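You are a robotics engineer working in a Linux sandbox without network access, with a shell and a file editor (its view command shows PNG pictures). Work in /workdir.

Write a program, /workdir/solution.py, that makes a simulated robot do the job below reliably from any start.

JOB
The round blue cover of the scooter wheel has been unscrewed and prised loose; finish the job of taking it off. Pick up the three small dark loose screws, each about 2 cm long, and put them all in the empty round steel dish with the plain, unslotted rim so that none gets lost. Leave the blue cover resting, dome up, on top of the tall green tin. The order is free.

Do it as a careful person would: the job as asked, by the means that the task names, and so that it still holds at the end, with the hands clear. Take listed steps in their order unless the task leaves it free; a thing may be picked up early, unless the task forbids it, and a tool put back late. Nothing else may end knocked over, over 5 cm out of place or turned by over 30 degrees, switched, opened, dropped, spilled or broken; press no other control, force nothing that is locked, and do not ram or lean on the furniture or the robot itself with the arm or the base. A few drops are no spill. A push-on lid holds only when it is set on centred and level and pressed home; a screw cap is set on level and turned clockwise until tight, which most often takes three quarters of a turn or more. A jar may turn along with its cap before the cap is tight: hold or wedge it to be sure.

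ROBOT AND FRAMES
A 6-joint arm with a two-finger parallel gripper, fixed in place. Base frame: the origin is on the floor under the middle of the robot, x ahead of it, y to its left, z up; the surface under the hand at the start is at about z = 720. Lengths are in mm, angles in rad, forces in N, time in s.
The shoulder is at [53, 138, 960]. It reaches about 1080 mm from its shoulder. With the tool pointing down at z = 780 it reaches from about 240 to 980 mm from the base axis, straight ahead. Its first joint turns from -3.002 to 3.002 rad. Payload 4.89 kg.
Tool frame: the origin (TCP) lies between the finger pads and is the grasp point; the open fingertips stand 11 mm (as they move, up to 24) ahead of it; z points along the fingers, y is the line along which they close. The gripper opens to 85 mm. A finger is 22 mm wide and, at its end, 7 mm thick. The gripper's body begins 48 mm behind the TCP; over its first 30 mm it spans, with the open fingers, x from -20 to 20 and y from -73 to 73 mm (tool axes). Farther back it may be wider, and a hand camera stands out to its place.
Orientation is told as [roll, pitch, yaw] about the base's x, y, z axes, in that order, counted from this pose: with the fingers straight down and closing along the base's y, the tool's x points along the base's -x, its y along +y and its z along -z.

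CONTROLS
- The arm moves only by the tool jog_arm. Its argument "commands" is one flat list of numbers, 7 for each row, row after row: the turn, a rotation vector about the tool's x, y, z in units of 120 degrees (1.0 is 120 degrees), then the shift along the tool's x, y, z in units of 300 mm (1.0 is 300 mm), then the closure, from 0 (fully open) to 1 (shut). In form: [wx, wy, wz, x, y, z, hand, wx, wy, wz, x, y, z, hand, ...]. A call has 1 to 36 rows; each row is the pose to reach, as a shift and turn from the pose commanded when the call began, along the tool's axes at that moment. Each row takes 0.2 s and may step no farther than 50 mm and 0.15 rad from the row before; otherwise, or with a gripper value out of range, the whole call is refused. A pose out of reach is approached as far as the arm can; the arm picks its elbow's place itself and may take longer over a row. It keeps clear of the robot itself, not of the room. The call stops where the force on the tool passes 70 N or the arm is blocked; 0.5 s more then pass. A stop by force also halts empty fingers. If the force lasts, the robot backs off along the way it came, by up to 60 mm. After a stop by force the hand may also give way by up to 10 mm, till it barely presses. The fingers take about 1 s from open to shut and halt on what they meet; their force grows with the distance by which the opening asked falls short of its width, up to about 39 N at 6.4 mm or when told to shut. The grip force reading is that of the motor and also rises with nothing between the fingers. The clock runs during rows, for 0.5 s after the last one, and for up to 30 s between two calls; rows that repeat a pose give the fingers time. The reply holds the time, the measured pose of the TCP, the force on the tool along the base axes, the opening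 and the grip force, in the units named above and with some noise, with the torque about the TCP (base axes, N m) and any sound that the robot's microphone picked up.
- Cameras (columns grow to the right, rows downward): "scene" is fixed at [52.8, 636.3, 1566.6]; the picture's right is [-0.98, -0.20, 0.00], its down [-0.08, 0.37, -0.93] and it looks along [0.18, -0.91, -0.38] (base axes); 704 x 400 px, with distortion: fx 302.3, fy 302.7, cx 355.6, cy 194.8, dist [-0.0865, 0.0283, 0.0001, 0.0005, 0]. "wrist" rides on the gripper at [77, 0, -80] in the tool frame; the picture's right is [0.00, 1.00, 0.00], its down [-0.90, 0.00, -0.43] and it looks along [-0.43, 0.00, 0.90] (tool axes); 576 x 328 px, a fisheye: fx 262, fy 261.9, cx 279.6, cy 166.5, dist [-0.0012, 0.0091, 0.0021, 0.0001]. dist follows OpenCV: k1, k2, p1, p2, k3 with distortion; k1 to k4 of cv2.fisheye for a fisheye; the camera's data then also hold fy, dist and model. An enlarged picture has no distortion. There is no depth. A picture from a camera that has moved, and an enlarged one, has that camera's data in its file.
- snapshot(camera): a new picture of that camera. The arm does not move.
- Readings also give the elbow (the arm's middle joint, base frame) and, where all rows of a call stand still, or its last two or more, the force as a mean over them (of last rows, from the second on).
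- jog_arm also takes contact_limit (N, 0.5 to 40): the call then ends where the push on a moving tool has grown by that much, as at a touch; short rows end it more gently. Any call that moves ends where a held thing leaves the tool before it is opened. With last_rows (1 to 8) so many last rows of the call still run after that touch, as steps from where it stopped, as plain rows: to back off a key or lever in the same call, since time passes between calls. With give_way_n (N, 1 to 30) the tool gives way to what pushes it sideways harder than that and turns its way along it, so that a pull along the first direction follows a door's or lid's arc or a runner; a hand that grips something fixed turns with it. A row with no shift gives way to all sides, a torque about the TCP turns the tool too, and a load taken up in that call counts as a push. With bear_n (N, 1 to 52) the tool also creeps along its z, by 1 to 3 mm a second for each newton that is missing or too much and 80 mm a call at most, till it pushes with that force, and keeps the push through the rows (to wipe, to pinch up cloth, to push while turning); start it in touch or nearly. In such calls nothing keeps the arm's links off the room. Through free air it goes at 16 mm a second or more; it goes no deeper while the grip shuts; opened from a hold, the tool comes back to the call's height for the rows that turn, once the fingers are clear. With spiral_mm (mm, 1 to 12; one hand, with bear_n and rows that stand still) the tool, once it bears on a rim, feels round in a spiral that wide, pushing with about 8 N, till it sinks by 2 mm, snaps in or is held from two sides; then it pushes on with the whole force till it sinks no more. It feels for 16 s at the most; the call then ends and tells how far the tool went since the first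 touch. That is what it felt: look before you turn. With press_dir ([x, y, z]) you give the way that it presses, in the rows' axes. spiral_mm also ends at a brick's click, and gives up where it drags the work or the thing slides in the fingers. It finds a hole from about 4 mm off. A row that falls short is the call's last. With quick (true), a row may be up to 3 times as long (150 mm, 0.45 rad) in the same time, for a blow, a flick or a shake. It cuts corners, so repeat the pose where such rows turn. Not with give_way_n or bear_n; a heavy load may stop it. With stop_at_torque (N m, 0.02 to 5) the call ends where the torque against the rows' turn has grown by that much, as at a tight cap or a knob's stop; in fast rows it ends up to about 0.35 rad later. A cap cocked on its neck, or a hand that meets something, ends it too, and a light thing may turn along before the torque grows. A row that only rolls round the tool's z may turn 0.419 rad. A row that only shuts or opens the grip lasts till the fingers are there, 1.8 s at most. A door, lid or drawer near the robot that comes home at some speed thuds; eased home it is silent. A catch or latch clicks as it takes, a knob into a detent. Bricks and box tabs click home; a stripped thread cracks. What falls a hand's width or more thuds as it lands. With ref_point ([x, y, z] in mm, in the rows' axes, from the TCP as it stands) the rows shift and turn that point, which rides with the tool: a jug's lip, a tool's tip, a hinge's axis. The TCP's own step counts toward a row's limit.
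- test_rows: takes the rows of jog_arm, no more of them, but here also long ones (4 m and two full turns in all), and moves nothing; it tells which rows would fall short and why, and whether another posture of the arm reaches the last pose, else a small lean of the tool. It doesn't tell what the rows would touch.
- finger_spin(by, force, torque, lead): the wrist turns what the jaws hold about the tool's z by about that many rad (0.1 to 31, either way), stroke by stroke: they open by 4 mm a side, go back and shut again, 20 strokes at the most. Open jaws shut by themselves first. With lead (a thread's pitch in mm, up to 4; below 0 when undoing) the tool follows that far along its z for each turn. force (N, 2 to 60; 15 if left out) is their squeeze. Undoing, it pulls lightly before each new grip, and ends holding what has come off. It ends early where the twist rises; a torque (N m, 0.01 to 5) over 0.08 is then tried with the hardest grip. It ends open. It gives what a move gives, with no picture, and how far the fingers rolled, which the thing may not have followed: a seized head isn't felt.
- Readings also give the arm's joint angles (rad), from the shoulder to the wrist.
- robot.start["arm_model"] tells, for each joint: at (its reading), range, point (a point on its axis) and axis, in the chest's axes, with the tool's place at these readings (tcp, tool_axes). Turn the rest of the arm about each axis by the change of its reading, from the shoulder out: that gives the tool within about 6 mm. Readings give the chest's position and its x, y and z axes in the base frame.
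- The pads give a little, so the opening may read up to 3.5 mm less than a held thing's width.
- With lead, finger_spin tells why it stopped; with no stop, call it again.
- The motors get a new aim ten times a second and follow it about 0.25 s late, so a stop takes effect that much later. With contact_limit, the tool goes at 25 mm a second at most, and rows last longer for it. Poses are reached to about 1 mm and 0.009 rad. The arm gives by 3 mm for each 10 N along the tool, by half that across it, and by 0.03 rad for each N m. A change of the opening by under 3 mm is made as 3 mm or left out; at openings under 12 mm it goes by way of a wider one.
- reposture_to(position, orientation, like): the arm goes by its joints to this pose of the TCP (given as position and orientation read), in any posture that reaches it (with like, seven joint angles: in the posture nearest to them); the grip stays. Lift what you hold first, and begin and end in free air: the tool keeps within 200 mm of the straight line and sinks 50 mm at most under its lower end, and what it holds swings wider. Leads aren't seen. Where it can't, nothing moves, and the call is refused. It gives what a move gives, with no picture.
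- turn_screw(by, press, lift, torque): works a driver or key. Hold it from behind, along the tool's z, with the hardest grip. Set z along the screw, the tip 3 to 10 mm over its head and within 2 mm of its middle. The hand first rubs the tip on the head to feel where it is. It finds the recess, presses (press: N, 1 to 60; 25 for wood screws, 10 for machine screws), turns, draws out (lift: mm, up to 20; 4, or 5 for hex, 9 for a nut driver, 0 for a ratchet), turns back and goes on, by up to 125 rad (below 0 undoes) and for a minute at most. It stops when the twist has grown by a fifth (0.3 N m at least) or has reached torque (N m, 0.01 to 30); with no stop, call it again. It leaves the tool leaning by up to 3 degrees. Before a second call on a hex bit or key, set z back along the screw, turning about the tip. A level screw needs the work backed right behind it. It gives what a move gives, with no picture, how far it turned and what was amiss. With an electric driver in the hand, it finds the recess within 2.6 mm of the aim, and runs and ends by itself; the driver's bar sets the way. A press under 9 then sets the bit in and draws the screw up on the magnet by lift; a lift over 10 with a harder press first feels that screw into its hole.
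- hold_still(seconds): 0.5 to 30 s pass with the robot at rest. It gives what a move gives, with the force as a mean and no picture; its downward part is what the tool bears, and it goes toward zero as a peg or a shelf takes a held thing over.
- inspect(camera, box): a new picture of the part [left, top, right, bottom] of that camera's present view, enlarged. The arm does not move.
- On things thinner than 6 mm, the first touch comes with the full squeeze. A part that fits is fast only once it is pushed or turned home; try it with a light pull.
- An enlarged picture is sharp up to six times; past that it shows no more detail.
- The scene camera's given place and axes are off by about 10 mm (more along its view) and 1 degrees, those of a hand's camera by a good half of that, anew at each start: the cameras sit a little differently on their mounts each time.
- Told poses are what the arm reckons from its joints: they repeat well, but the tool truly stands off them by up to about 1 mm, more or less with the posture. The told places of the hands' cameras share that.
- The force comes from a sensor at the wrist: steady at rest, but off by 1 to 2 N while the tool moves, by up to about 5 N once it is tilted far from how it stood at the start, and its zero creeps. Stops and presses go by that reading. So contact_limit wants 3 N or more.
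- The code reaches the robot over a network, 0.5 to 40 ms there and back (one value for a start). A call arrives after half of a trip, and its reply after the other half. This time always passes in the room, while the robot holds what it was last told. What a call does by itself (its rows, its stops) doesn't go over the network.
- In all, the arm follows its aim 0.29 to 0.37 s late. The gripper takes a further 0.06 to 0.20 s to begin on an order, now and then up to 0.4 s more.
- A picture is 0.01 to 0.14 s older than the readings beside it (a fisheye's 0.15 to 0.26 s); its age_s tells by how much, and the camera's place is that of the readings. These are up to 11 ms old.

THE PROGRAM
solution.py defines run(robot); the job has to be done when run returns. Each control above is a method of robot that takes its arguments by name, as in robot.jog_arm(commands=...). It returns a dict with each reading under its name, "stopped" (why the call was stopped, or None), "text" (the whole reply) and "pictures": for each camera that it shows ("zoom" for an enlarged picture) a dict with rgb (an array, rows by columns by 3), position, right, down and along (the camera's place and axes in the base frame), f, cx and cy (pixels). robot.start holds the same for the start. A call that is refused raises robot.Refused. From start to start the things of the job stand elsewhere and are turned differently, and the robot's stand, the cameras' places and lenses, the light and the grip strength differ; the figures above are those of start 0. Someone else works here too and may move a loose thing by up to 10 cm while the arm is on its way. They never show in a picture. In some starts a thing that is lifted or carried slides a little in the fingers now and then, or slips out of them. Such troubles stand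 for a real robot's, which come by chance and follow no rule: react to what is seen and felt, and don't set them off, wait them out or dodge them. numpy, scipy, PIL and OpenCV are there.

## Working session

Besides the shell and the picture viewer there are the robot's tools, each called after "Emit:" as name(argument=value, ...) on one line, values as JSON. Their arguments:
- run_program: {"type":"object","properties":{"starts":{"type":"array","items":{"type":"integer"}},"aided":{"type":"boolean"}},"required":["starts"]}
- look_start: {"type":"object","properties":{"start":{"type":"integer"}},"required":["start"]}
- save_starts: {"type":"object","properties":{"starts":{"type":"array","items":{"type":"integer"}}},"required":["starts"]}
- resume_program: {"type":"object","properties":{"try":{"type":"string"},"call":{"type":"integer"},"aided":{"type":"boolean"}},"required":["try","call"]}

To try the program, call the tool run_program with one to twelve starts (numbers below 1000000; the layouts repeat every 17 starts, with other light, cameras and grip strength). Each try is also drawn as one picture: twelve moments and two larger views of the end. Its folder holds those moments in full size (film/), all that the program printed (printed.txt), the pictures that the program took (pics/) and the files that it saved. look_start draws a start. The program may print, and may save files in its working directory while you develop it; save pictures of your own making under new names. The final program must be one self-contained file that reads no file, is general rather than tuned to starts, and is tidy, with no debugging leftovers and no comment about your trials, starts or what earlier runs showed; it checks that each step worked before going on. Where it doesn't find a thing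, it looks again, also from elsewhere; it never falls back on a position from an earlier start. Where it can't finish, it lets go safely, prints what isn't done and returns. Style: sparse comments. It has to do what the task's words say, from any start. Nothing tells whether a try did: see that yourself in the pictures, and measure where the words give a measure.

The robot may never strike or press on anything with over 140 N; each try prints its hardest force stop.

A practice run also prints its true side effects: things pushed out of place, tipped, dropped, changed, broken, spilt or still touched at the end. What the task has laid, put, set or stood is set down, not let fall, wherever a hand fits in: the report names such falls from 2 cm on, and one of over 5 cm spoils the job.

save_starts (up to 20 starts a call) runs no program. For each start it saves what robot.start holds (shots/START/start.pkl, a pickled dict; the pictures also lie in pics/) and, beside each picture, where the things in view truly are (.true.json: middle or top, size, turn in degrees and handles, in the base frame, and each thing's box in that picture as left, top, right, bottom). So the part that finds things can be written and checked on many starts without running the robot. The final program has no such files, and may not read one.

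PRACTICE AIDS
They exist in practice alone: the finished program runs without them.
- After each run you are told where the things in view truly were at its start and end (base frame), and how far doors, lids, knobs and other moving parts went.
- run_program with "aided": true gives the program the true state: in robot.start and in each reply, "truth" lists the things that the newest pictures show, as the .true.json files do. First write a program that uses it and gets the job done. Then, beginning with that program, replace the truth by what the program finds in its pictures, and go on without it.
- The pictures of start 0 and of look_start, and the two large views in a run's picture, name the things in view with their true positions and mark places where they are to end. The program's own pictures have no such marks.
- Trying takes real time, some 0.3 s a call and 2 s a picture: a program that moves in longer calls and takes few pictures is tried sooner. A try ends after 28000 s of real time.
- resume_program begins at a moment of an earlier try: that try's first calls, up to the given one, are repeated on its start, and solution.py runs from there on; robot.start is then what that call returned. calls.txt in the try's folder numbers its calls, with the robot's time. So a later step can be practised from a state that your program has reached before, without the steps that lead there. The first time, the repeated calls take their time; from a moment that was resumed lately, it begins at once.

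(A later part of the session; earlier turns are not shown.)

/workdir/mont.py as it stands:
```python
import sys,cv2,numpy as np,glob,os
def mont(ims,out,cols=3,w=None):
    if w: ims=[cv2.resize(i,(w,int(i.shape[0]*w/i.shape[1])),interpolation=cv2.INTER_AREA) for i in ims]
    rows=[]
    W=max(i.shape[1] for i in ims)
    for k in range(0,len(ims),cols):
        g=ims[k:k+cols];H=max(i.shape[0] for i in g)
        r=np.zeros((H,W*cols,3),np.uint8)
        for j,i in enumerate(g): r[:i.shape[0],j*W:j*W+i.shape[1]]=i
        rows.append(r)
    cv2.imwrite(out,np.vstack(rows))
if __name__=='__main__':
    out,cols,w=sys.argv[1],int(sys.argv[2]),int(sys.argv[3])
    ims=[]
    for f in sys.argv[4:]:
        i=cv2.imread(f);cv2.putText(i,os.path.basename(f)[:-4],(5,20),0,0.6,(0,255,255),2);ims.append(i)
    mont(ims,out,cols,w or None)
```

Emit:
run_program(starts=[0,1,3,7,8,13], aided=true)

```text
start 0: the program ran to its end; ended at 156 s after 140 calls; force stops 0; side effects: none; picture: runs/005_start0/film.png
truly, at the start (base frame, mm): cover screw middle [908.0, -9.0, 860.0], turned 138.0 degrees; steel parts dish middle [649.0, -28.0, 741.0], turned -17.0 degrees; cover screw middle [897.0, 60.0, 860.0], turned -153.0 degrees; cover screw middle [838.0, 124.0, 860.0], turned -54.0 degrees; wheel cover middle [500.0, -290.0, 824.0], turned -90.0 degrees; grease tin middle [510.0, -752.0, 809.0], turned -175.0 degrees; spark plug middle [791.0, 301.0, 926.0], turned -90.0 degrees
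truly, at the end (base frame, mm): cover screw middle [649.0, -28.0, 744.0], turned 138.0 degrees; steel parts dish middle [649.0, -28.0, 741.0], turned -17.0 degrees; cover screw middle [644.0, -64.0, 739.0], turned -79.0 degrees; cover screw middle [619.0, -28.0, 744.0], turned -44.0 degrees; wheel cover middle [510.0, -752.0, 901.0], turned -90.0 degrees; grease tin middle [510.0, -752.0, 809.0], turned -175.0 degrees; scooter wheel middle [620.0, -350.0, 767.0], turned -90.0 degrees
[897.,  60., 860.]), 0), (array([619., -28., 744.]), 0)]
todo 55.7 [(array([908.,  -9., 860.]), 0), (array([897.,  60., 860.]), 0), (array([619., -28., 744.]), 0)]
grip [897.  60. 860.] 0 0 0.0 31.5 [(array([908.,  -9., 860.]), 0), (array([847.,  18., 855.]), 79), (array([619., -28., 744.]), 0)]
lift 0.0 [(array([908.,  -9., 860.]), 0), (array([847.,  18., 855.]), 79), (array([619., -28., 744.]), 0)]
todo 69.3 [(array([908.,  -9., 860.]), 0), (array([847.,  18., 855.]), 79), (array([619., -28., 744.]), 0)]
grip [847.  18. 855.] 0 0 11.5 38.4 [(array([908.,  -9., 860.]), 0), (array([847.,  18., 855.]), 79), (array([619., -28., 744.]), 0)]
lift 11.5 [(array([849.,  17., 894.]), 79), (array([619., -28., 744.]), 0)]
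over 11.5 [(array([908.,  -9., 860.]), 0), (array([641., -29., 904.]), 79), (array([619., -28., 744.]), 0)]
  move t= 85.6 [644. -50. 745.] -> [644.  -50.2 758.2] stopped in row 2: the force on the tool changed by as much as was asked; the commanded pos [-0.2, 0.5, 0.8] 11.5
down [644.  -50.2 758.2] 11.5
after [(array([908.,  -9., 860.]), 0), (array([646., -51., 739.]), 79), (array([619., -28., 744.]), 0)]
todo 93.7 [(array([908.,  -9., 860.]), 0), (array([646., -51., 739.]), 79), (array([619., -28., 744.]), 0)]
grip [908.  -9. 860.] 0 0 11.5 38.9 [(array([908.,  -9., 860.]), 0), (array([646., -51., 739.]), 79), (array([619., -28., 744.]), 0)]
lift 11.5 [(array([908.,  -9., 899.]), 1), (array([646., -51., 739.]), 79), (array([619., -28., 744.]), 0)]
over 11.5 [(array([639., -27., 904.]), 1), (array([646., -51., 739.]), 79), (array([619., -28., 744.]), 0)]
  move t= 110.7 [649. -28. 745.] -> [649.2 -28.  763.7] stopped in row 2: the force on the tool changed by as much as was asked; the commanded pos [-0.3, 0.0, 0.8] 11.5
down [649.2 -28.  763.7] 11.5
after [(array([649., -28., 744.]), 0), (array([644., -64., 739.]), 79), (array([619., -28., 744.]), 0)]
todo 118.6 [(array([649., -28., 744.]), 0), (array([644., -64., 739.]), 79), (array([619., -28., 744.]), 0)]
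cover [ 500. -290.  824.]
cgrip 4.5 [-1.3, -1.7, 1.0]
clift 4.5 [-1.9, -1.9, -5.2] [0.18, 0.17, 0.46] [([499.0, -290.0, 855.0], 2)]
carry 4.5 [-1.9, -2.0, -4.4] [0.29, 0.22, 0.47] [([504.0, -522.0, 934.0], 0)]
overtin 4.5 [-1.4, -1.7, -4.2] [0.32, 0.26, 0.38] [([509.0, -752.0, 933.0], 0)]
  move t= 150.8 [ 448.8 -645.3  885. ] -> [ 448.6 -644.7  890.9] stopped in row 1: the force on the tool changed by as much as was asked; the commanded pos [-2.2, 0.1, -3.8] 4.5
[([510.0, -752.0, 901.0], 1)]

start 1: the program ran to its end; ended at 144 s after 131 calls; force stops 0; side effects: none; picture: runs/005_start1/film.png
truly, at the start (base frame, mm): cover screw middle [863.0, 184.0, 860.0], turned -118.0 degrees; steel parts dish middle [569.0, 51.0, 741.0], turned 177.0 degrees; cover screw middle [900.0, 47.0, 860.0], turned 107.0 degrees; cover screw middle [859.0, 134.0, 860.0], turned -165.0 degrees; wheel cover middle [500.0, -290.0, 824.0], turned -90.0 degrees; grease tin middle [511.0, -729.0, 809.0], turned 96.0 degrees; spark plug middle [791.0, 301.0, 926.0], turned -90.0 degrees
truly, at the end (base frame, mm): cover screw middle [562.0, 21.0, 739.0], turned -148.0 degrees; steel parts dish middle [569.0, 51.0, 741.0], turned 177.0 degrees; cover screw middle [566.0, 51.0, 744.0], turned 105.0 degrees; cover screw middle [538.0, 51.0, 744.0], turned -165.0 degrees; wheel cover middle [511.0, -728.0, 901.0], turned -90.0 degrees; grease tin middle [511.0, -729.0, 809.0], turned 96.0 degrees; scooter wheel middle [620.0, -350.0, 767.0], turned -90.0 degrees

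over 11.5 [(array([863., 184., 860.]), 0), (array([900.,  47., 860.]), 0), (array([559.,  52., 905.]), 1)]
  move t= 46.4 [539.  51. 745.] -> [538.8  51.3 762.9] stopped in row 2: the force on the tool changed by as much as was asked; the commanded pos [-0.8, -0.1, 2.0] 11.5
down [538.8  51.3 762.9] 11.5
after [(array([863., 184., 860.]), 0), (array([900.,  47., 860.]), 0), (array([538.,  51., 744.]), 0)]
todo 54.4 [(array([863., 184., 860.]), 0), (array([900.,  47., 860.]), 0), (array([538.,  51., 744.]), 0)]
SCREW MOVED [863. 184. 860.] [898. 103. 855.]
todo 58.5 [(array([898., 103., 855.]), 79), (array([900.,  47., 860.]), 0), (array([538.,  51., 744.]), 0)]
grip [898. 103. 855.] 0 0 20.4 39.9 [(array([898., 103., 855.]), 79), (array([900.,  47., 860.]), 0)]
lift 20.4 [(array([898., 103., 894.]), 79), (array([900.,  47., 860.]), 0)]
over 20.4 [(array([559.,  50., 907.]), 79), (array([900.,  47., 860.]), 0), (array([538.,  51., 744.]), 0)]
  move t= 75.4 [564.  29. 745.] -> [564.   29.4 758.3] stopped in row 2: the force on the tool changed by as much as was asked; the commanded pos [-0.2, -0.4, 1.4] 20.4
down [564.   29.4 758.3] 20.4
after [(array([564.,  29., 739.]), 79), (array([900.,  47., 860.]), 0), (array([538.,  51., 744.]), 0)]
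todo 83.2 [(array([564.,  29., 739.]), 79), (array([900.,  47., 860.]), 0), (array([538.,  51., 744.]), 0)]
grip [900.  47. 860.] 0 0 11.3 40.2 [(array([900.,  47., 860.]), 0)]
lift 11.3 [(array([900.,  48., 901.]), 1)]
over 11.3 [(array([564.,  29., 739.]), 79), (array([558.,  52., 907.]), 3), (array([538.,  51., 744.]), 0)]
  move t= 100.0 [569.  51. 745.] -> [569.3  51.2 763.3] stopped in row 2: the force on the tool changed by as much as was asked; the commanded pos [-0.6, -0.1, 1.8] 11.3
down [569.3  51.2 763.3] 11.3
after [(array([562.,  21., 739.]), 79), (array([566.,  51., 744.]), 0), (array([538.,  51., 744.]), 0)]
todo 107.8 [(array([562.,  21., 739.]), 79), (array([566.,  51., 744.]), 0), (array([538.,  51., 744.]), 0)]
cover [ 500. -290.  824.]
cgrip 4.3 [-2.3, -0.6, 1.1]
clift 4.3 [-3.0, -1.1, -4.3] [0.31, 0.29, 0.38] [([500.0, -290.0, 854.0], 2)]
carry 4.3 [-2.2, -1.1, -3.6] [0.42, 0.33, 0.32] [([507.0, -509.0, 934.0], 0)]
overtin 4.3 [-1.8, -1.0, -3.7] [0.38, 0.32, 0.24] [([511.0, -729.0, 935.0], 0)]
  move t= 139.1 [ 449.8 -622.3  885. ] -> [ 449.4 -621.7  889.8] stopped in row 2: the force on the tool changed by as much as was asked; the commanded pos [-2.3, -1.1, -3.4] 4.3
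[([511.0, -728.0, 901.0], 1)]

start 3: the program ran to its end; ended at 139 s after 126 calls; force stops 0; side effects: none; picture: runs/005_start3/film.png
truly, at the start (base frame, mm): steel parts dish middle [741.0, -1.0, 741.0], turned 24.0 degrees; cover screw middle [879.0, 66.0, 860.0], turned -97.0 degrees; wheel cover middle [500.0, -340.0, 824.0], turned -90.0 degrees; grease tin middle [505.0, -755.0, 809.0], turned -92.0 degrees; spark plug middle [791.0, 251.0, 926.0], turned -90.0 degrees; old engine middle [836.0, 444.0, 852.0], turned -90.0 degrees
truly, at the end (base frame, mm): cover screw middle [736.0, -23.0, 744.0], turned -88.0 degrees; steel parts dish middle [741.0, -1.0, 741.0], turned 24.0 degrees; cover screw middle [736.0, 21.0, 744.0], turned -132.0 degrees; cover screw middle [711.0, -2.0, 744.0], turned -97.0 degrees; wheel cover middle [504.0, -759.0, 902.0], turned -91.0 degrees; grease tin middle [505.0, -755.0, 809.0], turned -92.0 degrees; scooter wheel middle [620.0, -400.0, 767.0], turned -90.0 degrees
., 860.]), 0), (array([880.,  66., 899.]), 1)]
over 11.7 [(array([731.,  -1., 906.]), 1)]
  move t= 46.6 [711.  -1. 745.] -> [711.2  -1.1 763.7] stopped in row 2: the force on the tool changed by as much as was asked; the commanded pos [0.2, 0.3, 1.2] 11.7
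down [711.2  -1.1 763.7] 11.7
after [(array([910., -73., 860.]), 0), (array([881., -69., 860.]), 0), (array([711.,  -2., 744.]), 0)]
todo 54.1 [(array([910., -73., 860.]), 0), (array([881., -69., 860.]), 0), (array([711.,  -2., 744.]), 0)]
grip [881. -69. 860.] 0 0 11.7 40.1 [(array([910., -73., 860.]), 0), (array([881., -69., 860.]), 0), (array([711.,  -2., 744.]), 0)]
lift 11.7 [(array([910., -73., 860.]), 0), (array([880., -69., 900.]), 1), (array([711.,  -2., 744.]), 0)]
over 11.7 [(array([910., -73., 860.]), 0), (array([731.,  -1., 906.]), 2), (array([711.,  -2., 744.]), 0)]
  move t= 70.5 [736.  21. 745.] -> [736.2  20.3 762.5] stopped in row 2: the force on the tool changed by as much as was asked; the commanded pos [0.6, 0.2, 1.6] 11.7
down [736.2  20.3 762.5] 11.7
after [(array([910., -73., 860.]), 0), (array([736.,  21., 744.]), 0), (array([711.,  -2., 744.]), 0)]
todo 78.0 [(array([910., -73., 860.]), 0), (array([736.,  21., 744.]), 0), (array([711.,  -2., 744.]), 0)]
grip [910. -73. 860.] 0 0 11.7 39.7 [(array([910., -73., 860.]), 0), (array([736.,  21., 744.]), 0), (array([711.,  -2., 744.]), 0)]
lift 11.7 [(array([909., -74., 900.]), 0), (array([736.,  21., 744.]), 0), (array([711.,  -2., 744.]), 0)]
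over 11.7 [(array([731.,  -1., 906.]), 0), (array([736.,  21., 744.]), 0), (array([711.,  -2., 744.]), 0)]
  move t= 94.7 [736. -23. 745.] -> [736.6 -22.5 762.7] stopped in row 2: the force on the tool changed by as much as was asked; the commanded pos [0.6, 0.0, 1.3] 11.7
down [736.6 -22.5 762.7] 11.7
after [(array([736., -23., 744.]), 0), (array([736.,  21., 744.]), 0), (array([711.,  -2., 744.]), 0)]
todo 102.3 [(array([736., -23., 744.]), 0), (array([736.,  21., 744.]), 0), (array([711.,  -2., 744.]), 0)]
cover [ 500. -340.  824.]
cgrip 4.4 [-1.3, 0.8, 0.8]
clift 4.4 [-1.8, 0.1, -3.8] [0.54, 0.33, 0.26] [([498.0, -339.0, 855.0], 3)]
carry 4.4 [-1.8, 0.5, -3.8] [0.56, 0.31, 0.22] [([501.0, -552.0, 933.0], 0)]
overtin 4.4 [-1.6, 0.3, -3.7] [0.58, 0.31, 0.22] [([504.0, -760.0, 934.0], 0)]
  move t= 133.9 [ 443.8 -648.3  885. ] -> [ 443.5 -648.2  895.4] stopped in row 1: the force on the tool changed by as much as was asked; the commanded pos [-1.7, 0.8, -1.5] 4.4
[([504.0, -759.0, 902.0], 3)]

start 7: the program ran to its end; ended at 140 s after 126 calls; force stops 0; side effects: none; picture: runs/005_start7/film.png
truly, at the start (base frame, mm): cover screw middle [953.0, -94.0, 860.0], turned -115.0 degrees; steel parts dish middle [694.0, -67.0, 741.0], turned 4.0 degrees; cover screw middle [978.0, 95.0, 860.0], turned 61.0 degrees; cover screw middle [919.0, -74.0, 860.0], turned -176.0 degrees; wheel cover middle [550.0, -340.0, 824.0], turned -90.0 degrees; grease tin middle [578.0, -715.0, 809.0], turned 92.0 degrees; spark plug middle [841.0, 251.0, 926.0], turned -90.0 degrees
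truly, at the end (base frame, mm): cover screw middle [688.0, -46.0, 744.0], turned -108.0 degrees; steel parts dish middle [694.0, -67.0, 741.0], turned 4.0 degrees; cover screw middle [688.0, -89.0, 744.0], turned 60.0 degrees; cover screw middle [663.0, -66.0, 744.0], turned -176.0 degrees; wheel cover middle [580.0, -718.0, 901.0], turned -90.0 degrees; grease tin middle [578.0, -715.0, 809.0], turned 93.0 degrees; scooter wheel middle [670.0, -400.0, 767.0], turned -90.0 degrees
truly, parts that move: wheel axle turns from 0 (shut) to 360 (open) degrees: 0 at the start, 0 to 0 on the way, 0 at the end
(array([978.,  95., 860.]), 0), (array([919., -74., 860.]), 0)]
lift 11.6 [(array([953., -94., 860.]), 0), (array([978.,  95., 860.]), 0), (array([920., -75., 900.]), 1)]
over 11.6 [(array([953., -94., 860.]), 0), (array([978.,  95., 860.]), 0), (array([684., -68., 906.]), 1)]
  move t= 46.6 [664. -67. 745.] -> [663.9 -66.7 762.6] stopped in row 2: the force on the tool changed by as much as was asked; the commanded pos [0.2, 0.0, 0.9] 11.6
down [663.9 -66.7 762.6] 11.6
after [(array([953., -94., 860.]), 0), (array([978.,  95., 860.]), 0), (array([663., -66., 744.]), 0)]
todo 54.2 [(array([953., -94., 860.]), 0), (array([978.,  95., 860.]), 0), (array([663., -66., 744.]), 0)]
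grip [953. -94. 860.] 0.15 0 11.6 39.1 [(array([953., -94., 860.]), 0), (array([978.,  95., 860.]), 0)]
lift 11.6 [(array([953., -94., 900.]), 2), (array([978.,  95., 860.]), 0)]
over 11.6 [(array([686., -67., 904.]), 9), (array([978.,  95., 860.]), 0), (array([663., -66., 744.]), 0)]
  move t= 71.2 [689. -45. 745.] -> [689.1 -44.7 764.6] stopped in row 2: the force on the tool changed by as much as was asked; the commanded pos [-0.2, -0.3, 0.2] 11.6
down [689.1 -44.7 764.6] 11.6
after [(array([688., -46., 744.]), 0), (array([978.,  95., 860.]), 0), (array([663., -66., 744.]), 0)]
todo 79.0 [(array([688., -46., 744.]), 0), (array([978.,  95., 860.]), 0), (array([663., -66., 744.]), 0)]
grip [978.  95. 860.] 0.15 0 11.6 38.9 [(array([978.,  95., 860.]), 0)]
lift 11.6 [(array([978.,  95., 900.]), 1)]
over 11.6 [(array([688., -46., 744.]), 0), (array([684., -65., 905.]), 8), (array([663., -66., 744.]), 0)]
  move t= 96.6 [689. -89. 745.] -> [689.4 -89.3 765.1] stopped in row 2: the force on the tool changed by as much as was asked; the commanded pos [0.5, 0.5, 0.8] 11.6
down [689.4 -89.3 765.1] 11.6
after [(array([688., -46., 744.]), 0), (array([688., -89., 744.]), 0), (array([663., -66., 744.]), 0)]
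todo 104.0 [(array([688., -46., 744.]), 0), (array([688., -89., 744.]), 0), (array([663., -66., 744.]), 0)]
cover [ 550. -340.  824.]
cgrip 4.4 [1.3, 0.6, 2.3]
clift 4.4 [0.9, 0.5, -2.1] [0.75, 0.38, -0.19] [([550.0, -339.0, 856.0], 3)]
carry 4.4 [1.0, 0.5, -1.7] [0.8, 0.42, -0.2] [([566.0, -530.0, 932.0], 0)]
overtin 4.4 [0.8, 0.3, -2.0] [0.75, 0.41, -0.18] [([581.0, -717.0, 933.0], 0)]
  move t= 134.4 [ 516.8 -608.3  885. ] -> [ 517.  -608.8  895.4] stopped in row 2: the force on the tool changed by as much as was asked; the commanded pos [0.7, 0.4, -0.2] 4.4
[([580.0, -718.0, 901.0], 3)]

start 8: the program ran to its end; ended at 136 s after 126 calls; force stops 0; side effects: none; picture: runs/005_start8/film.png
truly, at the start (base frame, mm): steel parts dish middle [793.0, 65.0, 741.0], turned 161.0 degrees; cover screw middle [893.0, 161.0, 860.0], turned -134.0 degrees; wheel cover middle [550.0, -290.0, 824.0], turned -90.0 degrees; grease tin middle [554.0, -713.0, 809.0], turned -9.0 degrees; scooter wheel middle [670.0, -350.0, 767.0], turned -90.0 degrees
truly, at the end (base frame, mm): cover screw middle [788.0, 43.0, 744.0], turned 16.0 degrees; steel parts dish middle [793.0, 65.0, 741.0], turned 161.0 degrees; cover screw middle [762.0, 64.0, 744.0], turned -134.0 degrees; cover screw middle [788.0, 87.0, 744.0], turned 169.0 degrees; wheel cover middle [554.0, -712.0, 901.0], turned -90.0 degrees; grease tin middle [554.0, -713.0, 809.0], turned -10.0 degrees; scooter wheel middle [670.0, -350.0, 767.0], turned -90.0 degrees
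), 0), (array([893., 161., 899.]), 1), (array([916., -21., 860.]), 0)]
over 11.7 [(array([783.,  64., 905.]), 0)]
  move t= 46.6 [763.  65. 745.] -> [762.8  64.8 763.1] stopped in row 2: the force on the tool changed by as much as was asked; the commanded pos [-0.2, 0.5, 1.3] 11.7
down [762.8  64.8 763.1] 11.7
after [(array([923., 130., 860.]), 0), (array([762.,  64., 744.]), 0), (array([916., -21., 860.]), 0)]
todo 53.8 [(array([923., 130., 860.]), 0), (array([762.,  64., 744.]), 0), (array([916., -21., 860.]), 0)]
grip [916. -21. 860.] 0 0 11.7 37.3 [(array([923., 130., 860.]), 0), (array([762.,  64., 744.]), 0), (array([916., -21., 860.]), 0)]
lift 11.7 [(array([923., 130., 860.]), 0), (array([762.,  64., 744.]), 0), (array([915., -21., 901.]), 1)]
over 11.7 [(array([762.,  64., 744.]), 0), (array([784.,  65., 906.]), 1)]
  move t= 69.2 [788.  87. 745.] -> [788.6  86.5 763. ] stopped in row 2: the force on the tool changed by as much as was asked; the commanded pos [-0.3, 0.5, 0.3] 11.7
down [788.6  86.5 763. ] 11.7
after [(array([923., 130., 860.]), 0), (array([762.,  64., 744.]), 0), (array([788.,  87., 744.]), 0)]
todo 76.4 [(array([923., 130., 860.]), 0), (array([762.,  64., 744.]), 0), (array([788.,  87., 744.]), 0)]
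grip [923. 130. 860.] 0 0 11.7 37.3 [(array([923., 130., 860.]), 0), (array([762.,  64., 744.]), 0), (array([788.,  87., 744.]), 0)]
lift 11.7 [(array([922., 130., 900.]), 0), (array([762.,  64., 744.]), 0), (array([788.,  87., 744.]), 0)]
over 11.7 [(array([782.,  65., 907.]), 0), (array([762.,  64., 744.]), 0), (array([788.,  87., 744.]), 0)]
  move t= 92.3 [788.  43. 745.] -> [788.4  42.4 762.7] stopped in row 2: the force on the tool changed by as much as was asked; the commanded pos [0.1, 0.5, 1.4] 11.7
down [788.4  42.4 762.7] 11.7
after [(array([788.,  43., 744.]), 0), (array([762.,  64., 744.]), 0), (array([788.,  87., 744.]), 0)]
todo 99.5 [(array([788.,  43., 744.]), 0), (array([762.,  64., 744.]), 0), (array([788.,  87., 744.]), 0)]
cover [ 550. -290.  824.]
cgrip 4.4 [2.9, -1.6, -2.5]
clift 4.4 [2.2, -2.0, -7.0] [0.06, -0.09, -0.18] [([550.0, -288.0, 856.0], 3)]
carry 4.4 [2.1, -1.4, -6.7] [0.12, -0.06, -0.23] [([553.0, -501.0, 934.0], 0)]
overtin 4.4 [2.2, -1.5, -6.6] [0.13, -0.06, -0.22] [([555.0, -712.0, 934.0], 0)]
  move t= 130.7 [ 492.8 -606.3  885. ] -> [ 492.9 -605.7  890.3] stopped in row 1: the force on the tool changed by as much as was asked; the commanded pos [2.6, -2.2, -5.4] 4.4
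[([554.0, -712.0, 901.0], 1)]

start 13: the program ran to its end; ended at 144 s after 131 calls; force stops 0; side effects: none; picture: runs/005_start13/film.png
truly, at the start (base frame, mm): cover screw middle [906.0, 175.0, 860.0], turned -95.0 degrees; steel parts dish middle [707.0, 115.0, 741.0], turned -71.0 degrees; cover screw middle [907.0, 145.0, 860.0], turned 43.0 degrees; cover screw middle [871.0, 128.0, 860.0], turned 147.0 degrees; wheel cover middle [500.0, -240.0, 824.0], turned -90.0 degrees; grease tin middle [528.0, -648.0, 809.0], turned 0.0 degrees; spark plug middle [791.0, 351.0, 926.0], turned -90.0 degrees; old engine middle [836.0, 544.0, 852.0], turned -90.0 degrees
truly, at the end (base frame, mm): cover screw middle [712.0, 146.0, 739.0], turned 114.0 degrees; steel parts dish middle [707.0, 115.0, 741.0], turned -71.0 degrees; cover screw middle [705.0, 116.0, 739.0], turned 78.0 degrees; cover screw middle [676.0, 115.0, 744.0], turned 146.0 degrees; wheel cover middle [528.0, -653.0, 902.0], turned -90.0 degrees; grease tin middle [528.0, -648.0, 809.0], turned 0.0 degrees; scooter wheel middle [620.0, -300.0, 767.0], turned -90.0 degrees
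on the tool changed by as much as was asked; the commanded pos [-0.4, 0.4, 0.5] 11.5
down [676.6 114.8 763.1] 11.5
after [(array([906., 175., 860.]), 0), (array([907., 145., 860.]), 0), (array([676., 115., 744.]), 0)]
todo 54.0 [(array([906., 175., 860.]), 0), (array([907., 145., 860.]), 0), (array([676., 115., 744.]), 0)]
grip [906. 175. 860.] 0 -1.2 11.5 32.0 [(array([906., 175., 860.]), 0), (array([907., 145., 860.]), 0), (array([676., 115., 744.]), 0)]
lift 11.5 [(array([906., 175., 901.]), 0), (array([907., 145., 860.]), 0), (array([676., 115., 744.]), 0)]
over 11.5 [(array([696., 115., 906.]), 1), (array([907., 145., 860.]), 0), (array([676., 115., 744.]), 0)]
  move t= 72.2 [702. 137. 745.] -> [702.4 137.4 762.3] stopped in row 2: the force on the tool changed by as much as was asked; the commanded pos [-0.4, 0.0, 1.3] 11.5
down [702.4 137.4 762.3] 11.5
after [(array([702., 137., 744.]), 0), (array([907., 145., 860.]), 0), (array([676., 115., 744.]), 0)]
todo 79.7 [(array([702., 137., 744.]), 0), (array([907., 145., 860.]), 0), (array([676., 115., 744.]), 0)]
SCREW MOVED [907. 145. 860.] [850. 169. 855.]
todo 83.9 [(array([702., 137., 744.]), 0), (array([850., 169., 855.]), 79), (array([676., 115., 744.]), 0)]
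grip [850. 169. 855.] 0 0 11.5 31.4 [(array([702., 137., 744.]), 0), (array([850., 169., 855.]), 79), (array([676., 115., 744.]), 0)]
lift 11.5 [(array([702., 137., 744.]), 0), (array([848., 169., 894.]), 78), (array([676., 115., 744.]), 0)]
over 11.5 [(array([702., 137., 744.]), 0), (array([696., 115., 905.]), 78), (array([676., 115., 744.]), 0)]
  move t= 100.0 [707. 115. 745.] -> [706.3 115.  758.2] stopped in row 2: the force on the tool changed by as much as was asked; the commanded pos [0.3, -0.4, 0.7] 11.5
down [706.3 115.  758.2] 11.5
after [(array([712., 146., 739.]), 79), (array([705., 116., 739.]), 79), (array([676., 115., 744.]), 0)]
todo 107.6 [(array([712., 146., 739.]), 79), (array([705., 116., 739.]), 79), (array([676., 115., 744.]), 0)]
cover [ 500. -240.  824.]
cgrip 4.3 [4.5, 1.0, -3.2]
clift 4.3 [4.2, 0.8, -7.2] [-0.07, -0.09, -0.52] [([499.0, -241.0, 855.0], 2)]
carry 4.3 [4.2, 1.2, -7.4] [-0.08, -0.08, -0.56] [([514.0, -445.0, 934.0], 0)]
overtin 5.6 [3.7, 1.0, -7.4] [-0.06, -0.08, -0.47] [([530.0, -652.0, 924.0], 5)]
  move t= 138.6 [ 466.8 -541.3  885. ] -> [ 466.2 -541.4  895.2] stopped in row 2: the force on the tool changed by as much as was asked; the commanded pos [4.7, 1.1, -5.1] 4.3
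[([528.0, -653.0, 902.0], 4)]
```

```bash
cd /workdir; cat > show.py <<'EOF'
import sys,pickle,cv2
from mont import mont
def show(run,tags,out,cols,w,idx=None):
    L=pickle.load(open(f'runs/{run}/log.pkl','rb')); ims=[]
    for i,e in enumerate(L):
        if e['tag'] in tags and (idx is None or i in idx):
            im=e['pic']['rgb'][...,::-1].copy(); cv2.putText(im,f"{i} {e['tag']}",(5,20),0,0.6,(0,255,255),2); ims.append(im)
    mont(ims,out,cols,w)
if __name__=='__main__':
    show(sys.argv[1],sys.argv[2].split(','),'v/a.png',int(sys.argv[3]),int(sys.argv[4]) or None)
EOF
python3 show.py 005_start7 survey,cover0 3 480; cp v/a.png v/b.png; python3 show.py 005_start13 hoverz,afterz,overdishz,aroundz 5 300; grep -h -i -E "sound|MOVED" runs/005_*/printed.txt
```

```text
SCREW MOVED [863. 184. 860.] [898. 103. 855.]
SCREW MOVED [907. 145. 860.] [850. 169. 855.]
```

View /workdir/v/b.png

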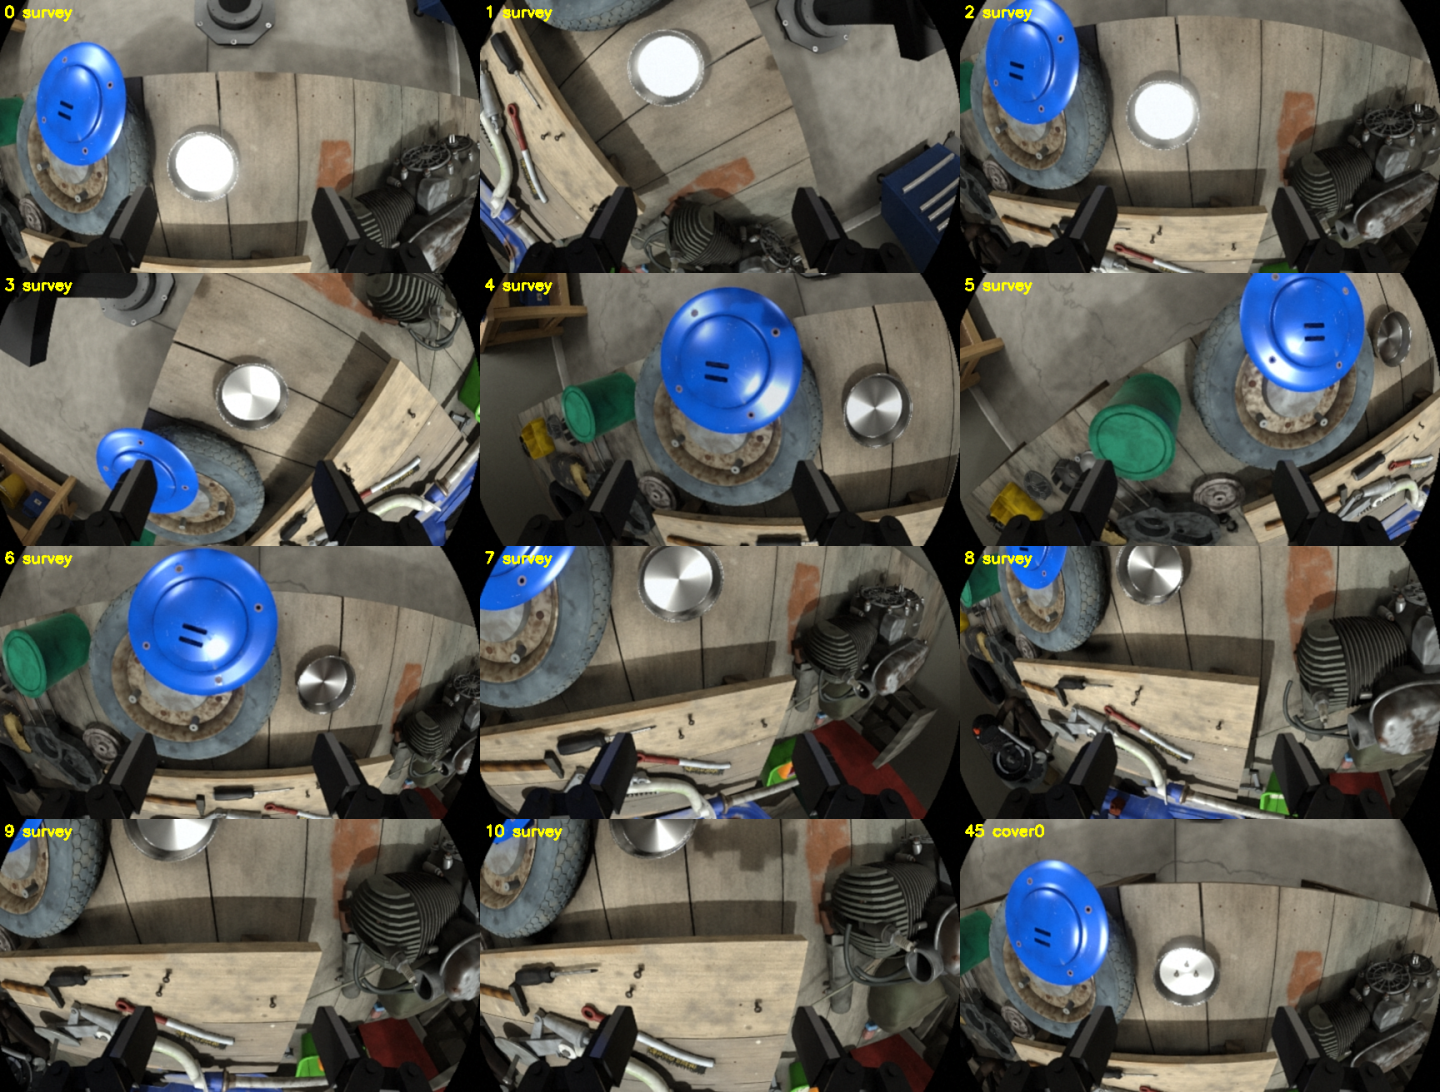

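View /workdir/v/a.png

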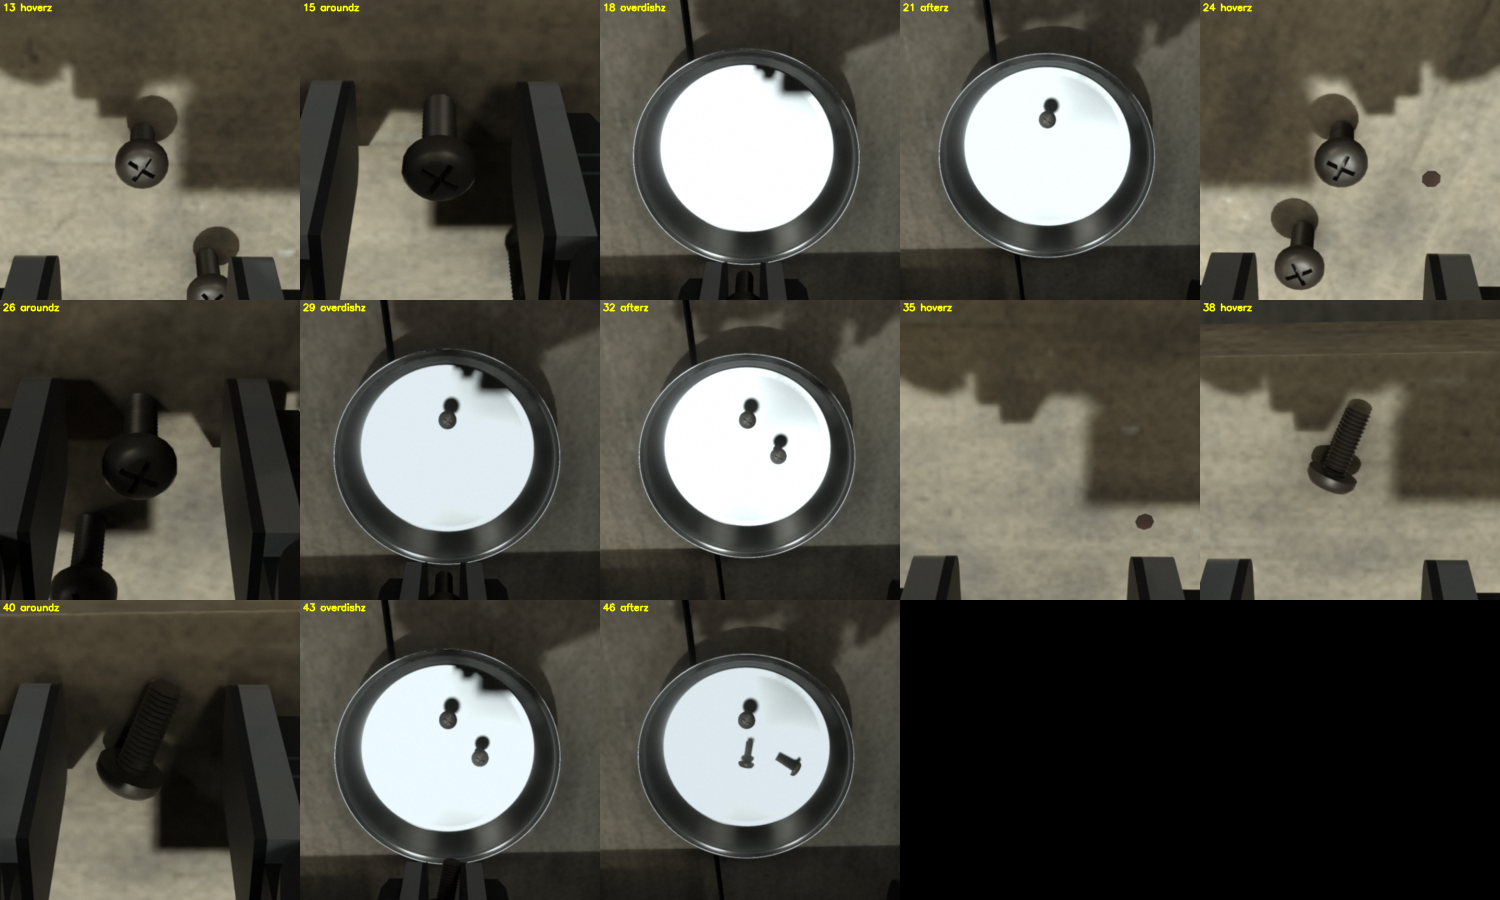

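```bash
cd /workdir; cat > vis.py <<'EOF'
import itertools
import cv2
import numpy as np
from scipy import ndimage, optimize
from scipy.spatial.transform import Rotation as Rot

UP = np.array([0.0, 0.0, 1.0])


def unit(v):
    return v / np.linalg.norm(v, axis=-1, keepdims=True)


def turn(rotvec):
    return Rot.from_rotvec(rotvec).as_matrix()


class View:
    """A picture of the hand camera with its projection, corrected by the mount's error."""

    def __init__(self, pic, tcp, tool, gap, mount=np.zeros(6)):
        self.pic, self.tcp, self.tool, self.gap = pic, tcp, tool, gap
        self.rgb = np.ascontiguousarray(pic['rgb'])
        self.h, self.w = self.rgb.shape[:2]
        self.f = np.array([pic['f'], pic.get('fy', pic['f'])], float)
        self.c = np.array([pic['cx'], pic['cy']], float)
        self.fisheye = pic.get('model') == 'fisheye'
        self.k = np.array(pic.get('dist', np.zeros(5)), float)
        self.set_mount(mount)

    def set_mount(self, mount):
        told = np.column_stack([self.pic['right'], self.pic['down'], self.pic['along']])
        self.axes = turn(self.tool @ mount[3:6]) @ told
        self.pos = self.pic['position'] + self.tool @ mount[:3]

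    def _radius(self, t):
        k, t2 = self.k, t * t
        return t * (1 + t2 * (k[0] + t2 * (k[1] + t2 * (k[2] + t2 * k[3]))))

    def project(self, points):
        d = (points - self.pos) @ self.axes
        if self.fisheye:
            r = np.hypot(d[..., 0], d[..., 1]) + 1e-9
            scale = self._radius(np.minimum(np.arctan2(r, d[..., 2]), 1.7)) / r
        else:
            scale = 1 / np.maximum(d[..., 2], 1e-3)
        return d[..., :2] * scale[..., None] * self.f + self.c

    def local_rays(self, uv):
        m = (uv - self.c) / self.f
        if not self.fisheye:
            return unit(np.concatenate([m, np.ones_like(m[..., :1])], -1))
        r = np.linalg.norm(m, axis=-1, keepdims=True) + 1e-9
        t = r.copy()
        for _ in range(5):
            t += r - self._radius(t)
        return np.concatenate([m / r * np.sin(t), np.cos(t)], -1)

    def rays(self, uv):
        return self.local_rays(uv) @ self.axes.T

    def on_plane(self, uv, z):
        d = self.rays(uv)
        return self.pos + d * ((z - self.pos[2]) / d[..., 2])[..., None]
EOF
cat > dev.py <<'EOF'
import pickle,numpy as np,glob
from vis import *
np.set_printoptions(precision=2,suppress=True,linewidth=170)
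def load(run):
    L=pickle.load(open(f'runs/{run}/log.pkl','rb'))
    V=[]
    for e in L:
        v=View(e['pic'],e['p'],e['R'],e['gap']); v.tag=e['tag']; v.truth=e['truth']; V.append(v)
    return V
def things(v,name): return [t for t in (v.truth or []) if t['name']==name]
EOF
cat > t2.py <<'EOF'
from dev import *
import time
def feats(v):
    g=cv2.cvtColor(cv2.resize(v.rgb,None,fx=2,fy=2,interpolation=cv2.INTER_CUBIC),cv2.COLOR_RGB2GRAY)
    g=cv2.createCLAHE(2.0,(8,5)).apply(g)
    k,d=cv2.SIFT_create(2500,contrastThreshold=0.02,enable_precise_upscale=True).detectAndCompute(g,None)
    uv=(np.array([p.pt for p in k])+0.5)/2-0.5
    return uv,np.sqrt(d/d.sum(1,keepdims=True))
def meet(a,da,b,db):
    n=np.cross(da,db); s=np.linalg.norm(n,axis=1)+1e-9; d=b-a
    ta=np.sum(np.cross(d,db)*n,1)/s**2; tb=np.sum(np.cross(d,da)*n,1)/s**2
    return a+da*ta[:,None], np.sum(d*n,1)/s, ta,tb,s
def matches(V):
    F=[feats(v) for v in V]; M=[]
    for i,j in itertools.combinations(range(len(V)),2):
        m=cv2.BFMatcher().knnMatch(F[i][1],F[j][1],k=2)
        m=np.array([(a.queryIdx,a.trainIdx) for a,b in m if a.distance<0.8*b.distance]).reshape(-1,2)
        ua,ub=F[i][0][m[:,0]],F[j][0][m[:,1]]
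        P,e,ta,tb,s=meet(V[i].pos,V[i].rays(ua),V[j].pos,V[j].rays(ub))
        ok=(abs(e)<25)&(ta>180)&(tb>180)&(ta<800)&(tb<800)&(s>0.1)
        if ok.sum()>8: M.append((i,j,ua[ok],ub[ok]))
    return M
def calib(V,M,intr):
    f0=[(v.f.copy(),v.c.copy()) for v in V]
    def res(x,full=False):
        for v,(f,c) in zip(V,f0):
            v.set_mount(x[:6]*[1,1,1,.001,.001,.001])
            if intr: v.f=f*(1+x[6]*.001); v.c=c+x[7:9]
        E=[];PP=[]
        for i,j,ua,ub in M:
            P,e,ta,tb,s=meet(V[i].pos,V[i].rays(ua),V[j].pos,V[j].rays(ub))
            E.append(e/np.hypot(ta,tb)*262);PP.append(P)
        return (np.concatenate(E),np.concatenate(PP)) if full else np.concatenate(E)
    x=np.zeros(9 if intr else 6)
    for sc in (3,1,0.4):
        x=optimize.least_squares(res,x,loss='cauchy',f_scale=sc,diff_step=None,x_scale=1).x
    e,P=res(x,True); ok=abs(e)<0.8
    z=P[ok,2]
    def mode(z0):
        for _ in range(10): z0=np.median(z[abs(z-z0)<6])
        return z0,(abs(z-z0)<6).sum()
    print(x,len(e),ok.mean().round(2),np.median(abs(e)).round(2),np.array(mode(720)),np.array(mode(850)))
    for v,(f,c) in zip(V,f0): v.f=f;v.c=c
    return x
if __name__=='__main__':
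  for run in sorted(glob.glob('runs/005*')):
    V=[v for v in load(run[5:]) if v.tag=='survey']
    t=time.time();M=matches(V);print(run,time.time()-t, V[0].tool.T@(V[0].pos-V[0].tcp),V[0].f,V[0].c)
    calib(V,M,False);calib(V,M,True);print(time.time()-t)
EOF
python3 t2.py
```

```text
runs/005_start0 9.15604567527771 [ 76.41  -0.09 -79.83] [262.  261.9] [279.6 166.5]
[-2.2   1.44  5.82 -2.8   8.21 12.47] 7664 0.92 0.18 [ 719.89 2245.  ] [ 849.97 1462.  ]
[-1.81  1.3   5.4  -2.22  8.72 12.7   1.17 -0.23 -0.21] 7664 0.92 0.18 [ 719.82 2247.  ] [ 849.98 1464.  ]
14.912653923034668
runs/005_start1 9.403334140777588 [ 77.43  -0.1  -79.78] [262.  261.9] [279.6 166.5]
[-1.93 -0.84  9.54  2.46 -2.21 -9.3 ] 5139 0.83 0.28 [719.93 968.  ] [850.07 765.  ]
[-1.73 -0.93  8.53  3.23 -3.42 -9.01  1.92 -0.26  0.48] 5139 0.83 0.28 [719.81 965.  ] [849.93 759.  ]
14.881697654724121
runs/005_start13 10.618604183197021 [ 76.35   0.46 -80.01] [262.  261.9] [279.6 166.5]
[  0.52   1.46  -1.3   -7.06  -4.1  -10.72] 7048 0.9 0.21 [ 720.43 1807.  ] [ 850.14 1191.  ]
[  1.34   1.4   -2.34  -7.41  -3.54 -10.93   2.65   0.07  -0.26] 7048 0.9 0.21 [ 720.15 1808.  ] [ 850.19 1195.  ]
15.327674150466919
runs/005_start3 8.886781930923462 [ 77.12   0.1  -79.77] [262.  261.9] [279.6 166.5]
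[ 3.91  3.97  7.57  5.34 -6.15  3.24] 4872 0.83 0.28 [720.17 890.  ] [849.45 691.  ]
[ 4.43  3.96  7.23  4.87 -5.27  2.96  1.14  0.12 -0.37] 4872 0.83 0.28 [720.06 884.  ] [849.46 687.  ]
12.568091869354248
runs/005_start7 8.466359376907349 [ 77.24  -0.1  -79.84] [262.  261.9] [279.6 166.5]
[-0.7   0.71  6.47  7.52 -2.69 -0.09] 6077 0.87 0.23 [ 719.67 1642.  ] [849.69 723.  ]
[-0.18  0.72  5.69  7.12 -2.67 -0.39  1.73  0.12 -0.05] 6077 0.87 0.23 [ 719.5 1632. ] [849.59 716.  ]
11.91070008277893
runs/005_start8 10.343477249145508 [ 76.68  -0.54 -79.7 ] [262.  261.9] [279.6 166.5]
[ -0.43  -2.91   3.94  10.55 -11.38  -4.91] 6986 0.89 0.2 [ 720.07 2131.  ] [849.54 751.  ]
[  0.23  -2.86   2.82  10.06 -11.64  -5.22   2.44   0.16   0.04] 6986 0.89 0.2 [ 719.87 2124.  ] [849.47 750.  ]
16.080657482147217
```

```bash
cd /workdir; cat >> vis.py <<'EOF'

    def clear(self):
        """Pixels that show the room rather than the gripper or the lens's dark border."""
        if not hasattr(self, '_clear'):
            mask = np.ones((self.h, self.w), np.uint8)
            half, tip = self.gap / 2, finger_reach(self.gap)
            for side in (-1, 1):
                for box in (((-13, 13), (half - 1.5, half + 10), (tip - 42, tip + 2)),
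                            ((-14, 14), (half - 1.5, half + 17), (tip - 50, tip - 18)),
                            ((-22, 22), (half - 8, half + 33), (tip - 70, tip - 42)),
                            ((-22, 22), (0, 70), (-75, -48))):
                    grid = np.array(list(itertools.product(*[np.linspace(*b, 4) for b in box])))
                    uv = self.project(self.tcp + grid * [1, side, 1] @ self.tool.T)
                    cv2.fillConvexPoly(mask, cv2.convexHull(np.int32(np.clip(uv, -5e3, 5e3))), 0)
            if self.fisheye:
                v, u = np.mgrid[:self.h, :self.w]
                mask[np.hypot(u - self.c[0], v - self.c[1]) > 0.485 * self.w] = 0
            mask[[0, -1]] = mask[:, [0, -1]] = 0
            self._clear = mask
        return self._clear

    def sample(self, image, uv):
        uv = np.float32(uv)
        return cv2.remap(image, uv[..., 0], uv[..., 1], cv2.INTER_LINEAR)


def finger_reach(gap):
    """How far the fingertips stand ahead of the TCP at this opening."""
    return 24.0 - 13.0 * (gap / 85.0) ** 2.5


def meet(a, da, b, db):
    """Nearest approach of ray pairs: point, angular miss, both ranges, sine of the parallax."""
    n, d = np.cross(da, db), b - a
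    s = np.linalg.norm(n, axis=1) + 1e-9
    ta, tb = np.sum(np.cross(d, db) * n, 1) / s ** 2, np.sum(np.cross(d, da) * n, 1) / s ** 2
    return a + da * ta[:, None], np.sum(d * n, 1) / s / (np.hypot(ta, tb) + 1e-9), ta, tb, s


def calibrate(views):
    """The error of the camera's mount and a cloud of points, from features shared by the views."""
    sift = cv2.SIFT_create(2000, contrastThreshold=0.02, enable_precise_upscale=True)
    features = []
    for view in views:
        big = dict(dsize=None, fx=2, fy=2)
        grey = cv2.cvtColor(cv2.resize(view.rgb, **big, interpolation=cv2.INTER_CUBIC), cv2.COLOR_RGB2GRAY)
        keys, desc = sift.detectAndCompute(cv2.createCLAHE(2.0, (8, 5)).apply(grey), cv2.resize(view.clear(), **big))
        uv = np.array([k.pt for k in keys]) / 2 - 0.25
        features.append((view, view.local_rays(uv), np.sqrt(desc / desc.sum(1, keepdims=True))))
    pairs = []
    for (a, ra, da), (b, rb, db) in itertools.combinations(features, 2):
        likeness = da @ db.T
        best = likeness.argmax(1)
        second, first = (1 - np.partition(likeness, -2, axis=1)[:, -2:]).T
        unique = first < 0.64 * second
        ra, rb = ra[unique], rb[best[unique]]
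        _, miss, ta, tb, s = meet(a.pos, ra @ a.axes.T, b.pos, rb @ b.axes.T)
        ok = (abs(miss) < 0.05) & (np.minimum(ta, tb) > 150) & (np.maximum(ta, tb) < 800) & (s > 0.1)
        pairs.append((a, ra[ok], b, rb[ok]))
    scale = np.array([1, 1, 1, 0.002, 0.002, 0.002])

    def triangulate(x):
        for view in views:
            view.set_mount(x * scale)
        met = [meet(a.pos, ra @ a.axes.T, b.pos, rb @ b.axes.T) for a, ra, b, rb in pairs]
        return np.concatenate([m[0] for m in met]), 1000 * np.concatenate([m[1] for m in met])

    x = np.zeros(6)
    for spread in (12, 4, 1.5):
        x = optimize.least_squares(lambda x: triangulate(x)[1], x, loss='cauchy', f_scale=spread).x
    points, miss = triangulate(x)
    return x * scale, points[abs(miss) < 3]


def plane_grid(low, high, step, z):
    x, y = np.meshgrid(np.arange(low[0], high[0], step), np.arange(low[1], high[1], step), indexing='ij')
    return np.stack([x, y, np.full_like(x, z)], -1)
EOF
cat >> dev.py <<'EOF'
import os
def loadc(run):
    V=load(run); f=f'runs/{run}/cal.pkl'
    if not os.path.exists(f): pickle.dump(calibrate([v for v in V if v.tag=='survey']),open(f,'wb'))
    m,P=pickle.load(open(f,'rb'))
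    for v in V: v.set_mount(m)
    return V,P
EOF
cat > t3.py <<'EOF'
from dev import *
from mont import mont
import time
ims=[]
V,P=loadc('005_start7')
for tag in ('survey','hover','overdish','held','cover3','aroundz'):
    v=[v for v in V if v.tag==tag][0]
    im=np.clip(v.rgb[...,::-1].astype(float)**0.7*5.3,0,255).astype(np.uint8)
    cv2.drawContours(im,cv2.findContours(v.clear(),cv2.RETR_LIST,cv2.CHAIN_APPROX_NONE)[0],-1,(0,0,255),1); ims.append(im[:328])
mont(ims,'v/a.png',3,480)
def sweep(S):
    G=plane_grid((330,-950),(1130,450),4.0,0.0)
    N=[]
    for v in S:
        g=np.log(v.rgb.astype(np.float32)+12)
        g=cv2.GaussianBlur(g,(0,0),1.0)
        N.append(np.dstack([g,v.clear().astype(np.float32)]))
    zs=np.arange(690,1000,6.); C=[]
    for z in zs:
        G[...,2]=z; s=0;s2=0;n=0;n2=0
        for v,g in zip(S,N):
            o=v.sample(g,v.project(G)); d=G-v.pos
            w=(o[...,3]>0.99)*np.float32(np.clip(-d[...,2]/np.linalg.norm(d,axis=-1)-0.35,0,1))
            h=o[...,:3]-cv2.GaussianBlur(o[...,:3],(0,0),2.5)
            h=h/np.sqrt(cv2.GaussianBlur((h*h).sum(-1),(0,0),1.5)+2e-4)[...,None]*w[...,None]
            s=s+h;s2=s2+(h*h).sum(-1);n=n+w;n2=n2+w*w
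        C.append(cv2.GaussianBlur(((s*s).sum(-1)-s2)/(n*n-n2+0.3),(0,0),2.0))
    C=np.array(C); return zs[C.argmax(0)],C.max(0)
ims=[]
for run in ('005_start7','005_start1'):
    V,P=loadc(run)
    t=time.time();H,c=sweep([v for v in V if v.tag=='survey']);print(time.time()-t)
    im=cv2.applyColorMap(np.uint8(np.clip((H-690)/310*255,0,255)),cv2.COLORMAP_JET); im[c<0.3]=0
    ims.append(cv2.resize(im,None,fx=2,fy=2,interpolation=cv2.INTER_NEAREST))
    im=np.zeros_like(ims[-1]); col=cv2.applyColorMap(np.uint8(np.clip((P[:,2]-690)/310*255,0,255))[:,None],cv2.COLORMAP_JET)[:,0]
    for p,k in zip(P,col): cv2.circle(im,(int((p[1]+950)/2),int((p[0]-330)/2)),2,k.tolist(),-1)
    ims.append(im)
mont(ims,'v/b.png',2)
EOF
python3 t3.py
```

```text
9.696307897567749
8.214637517929077
```

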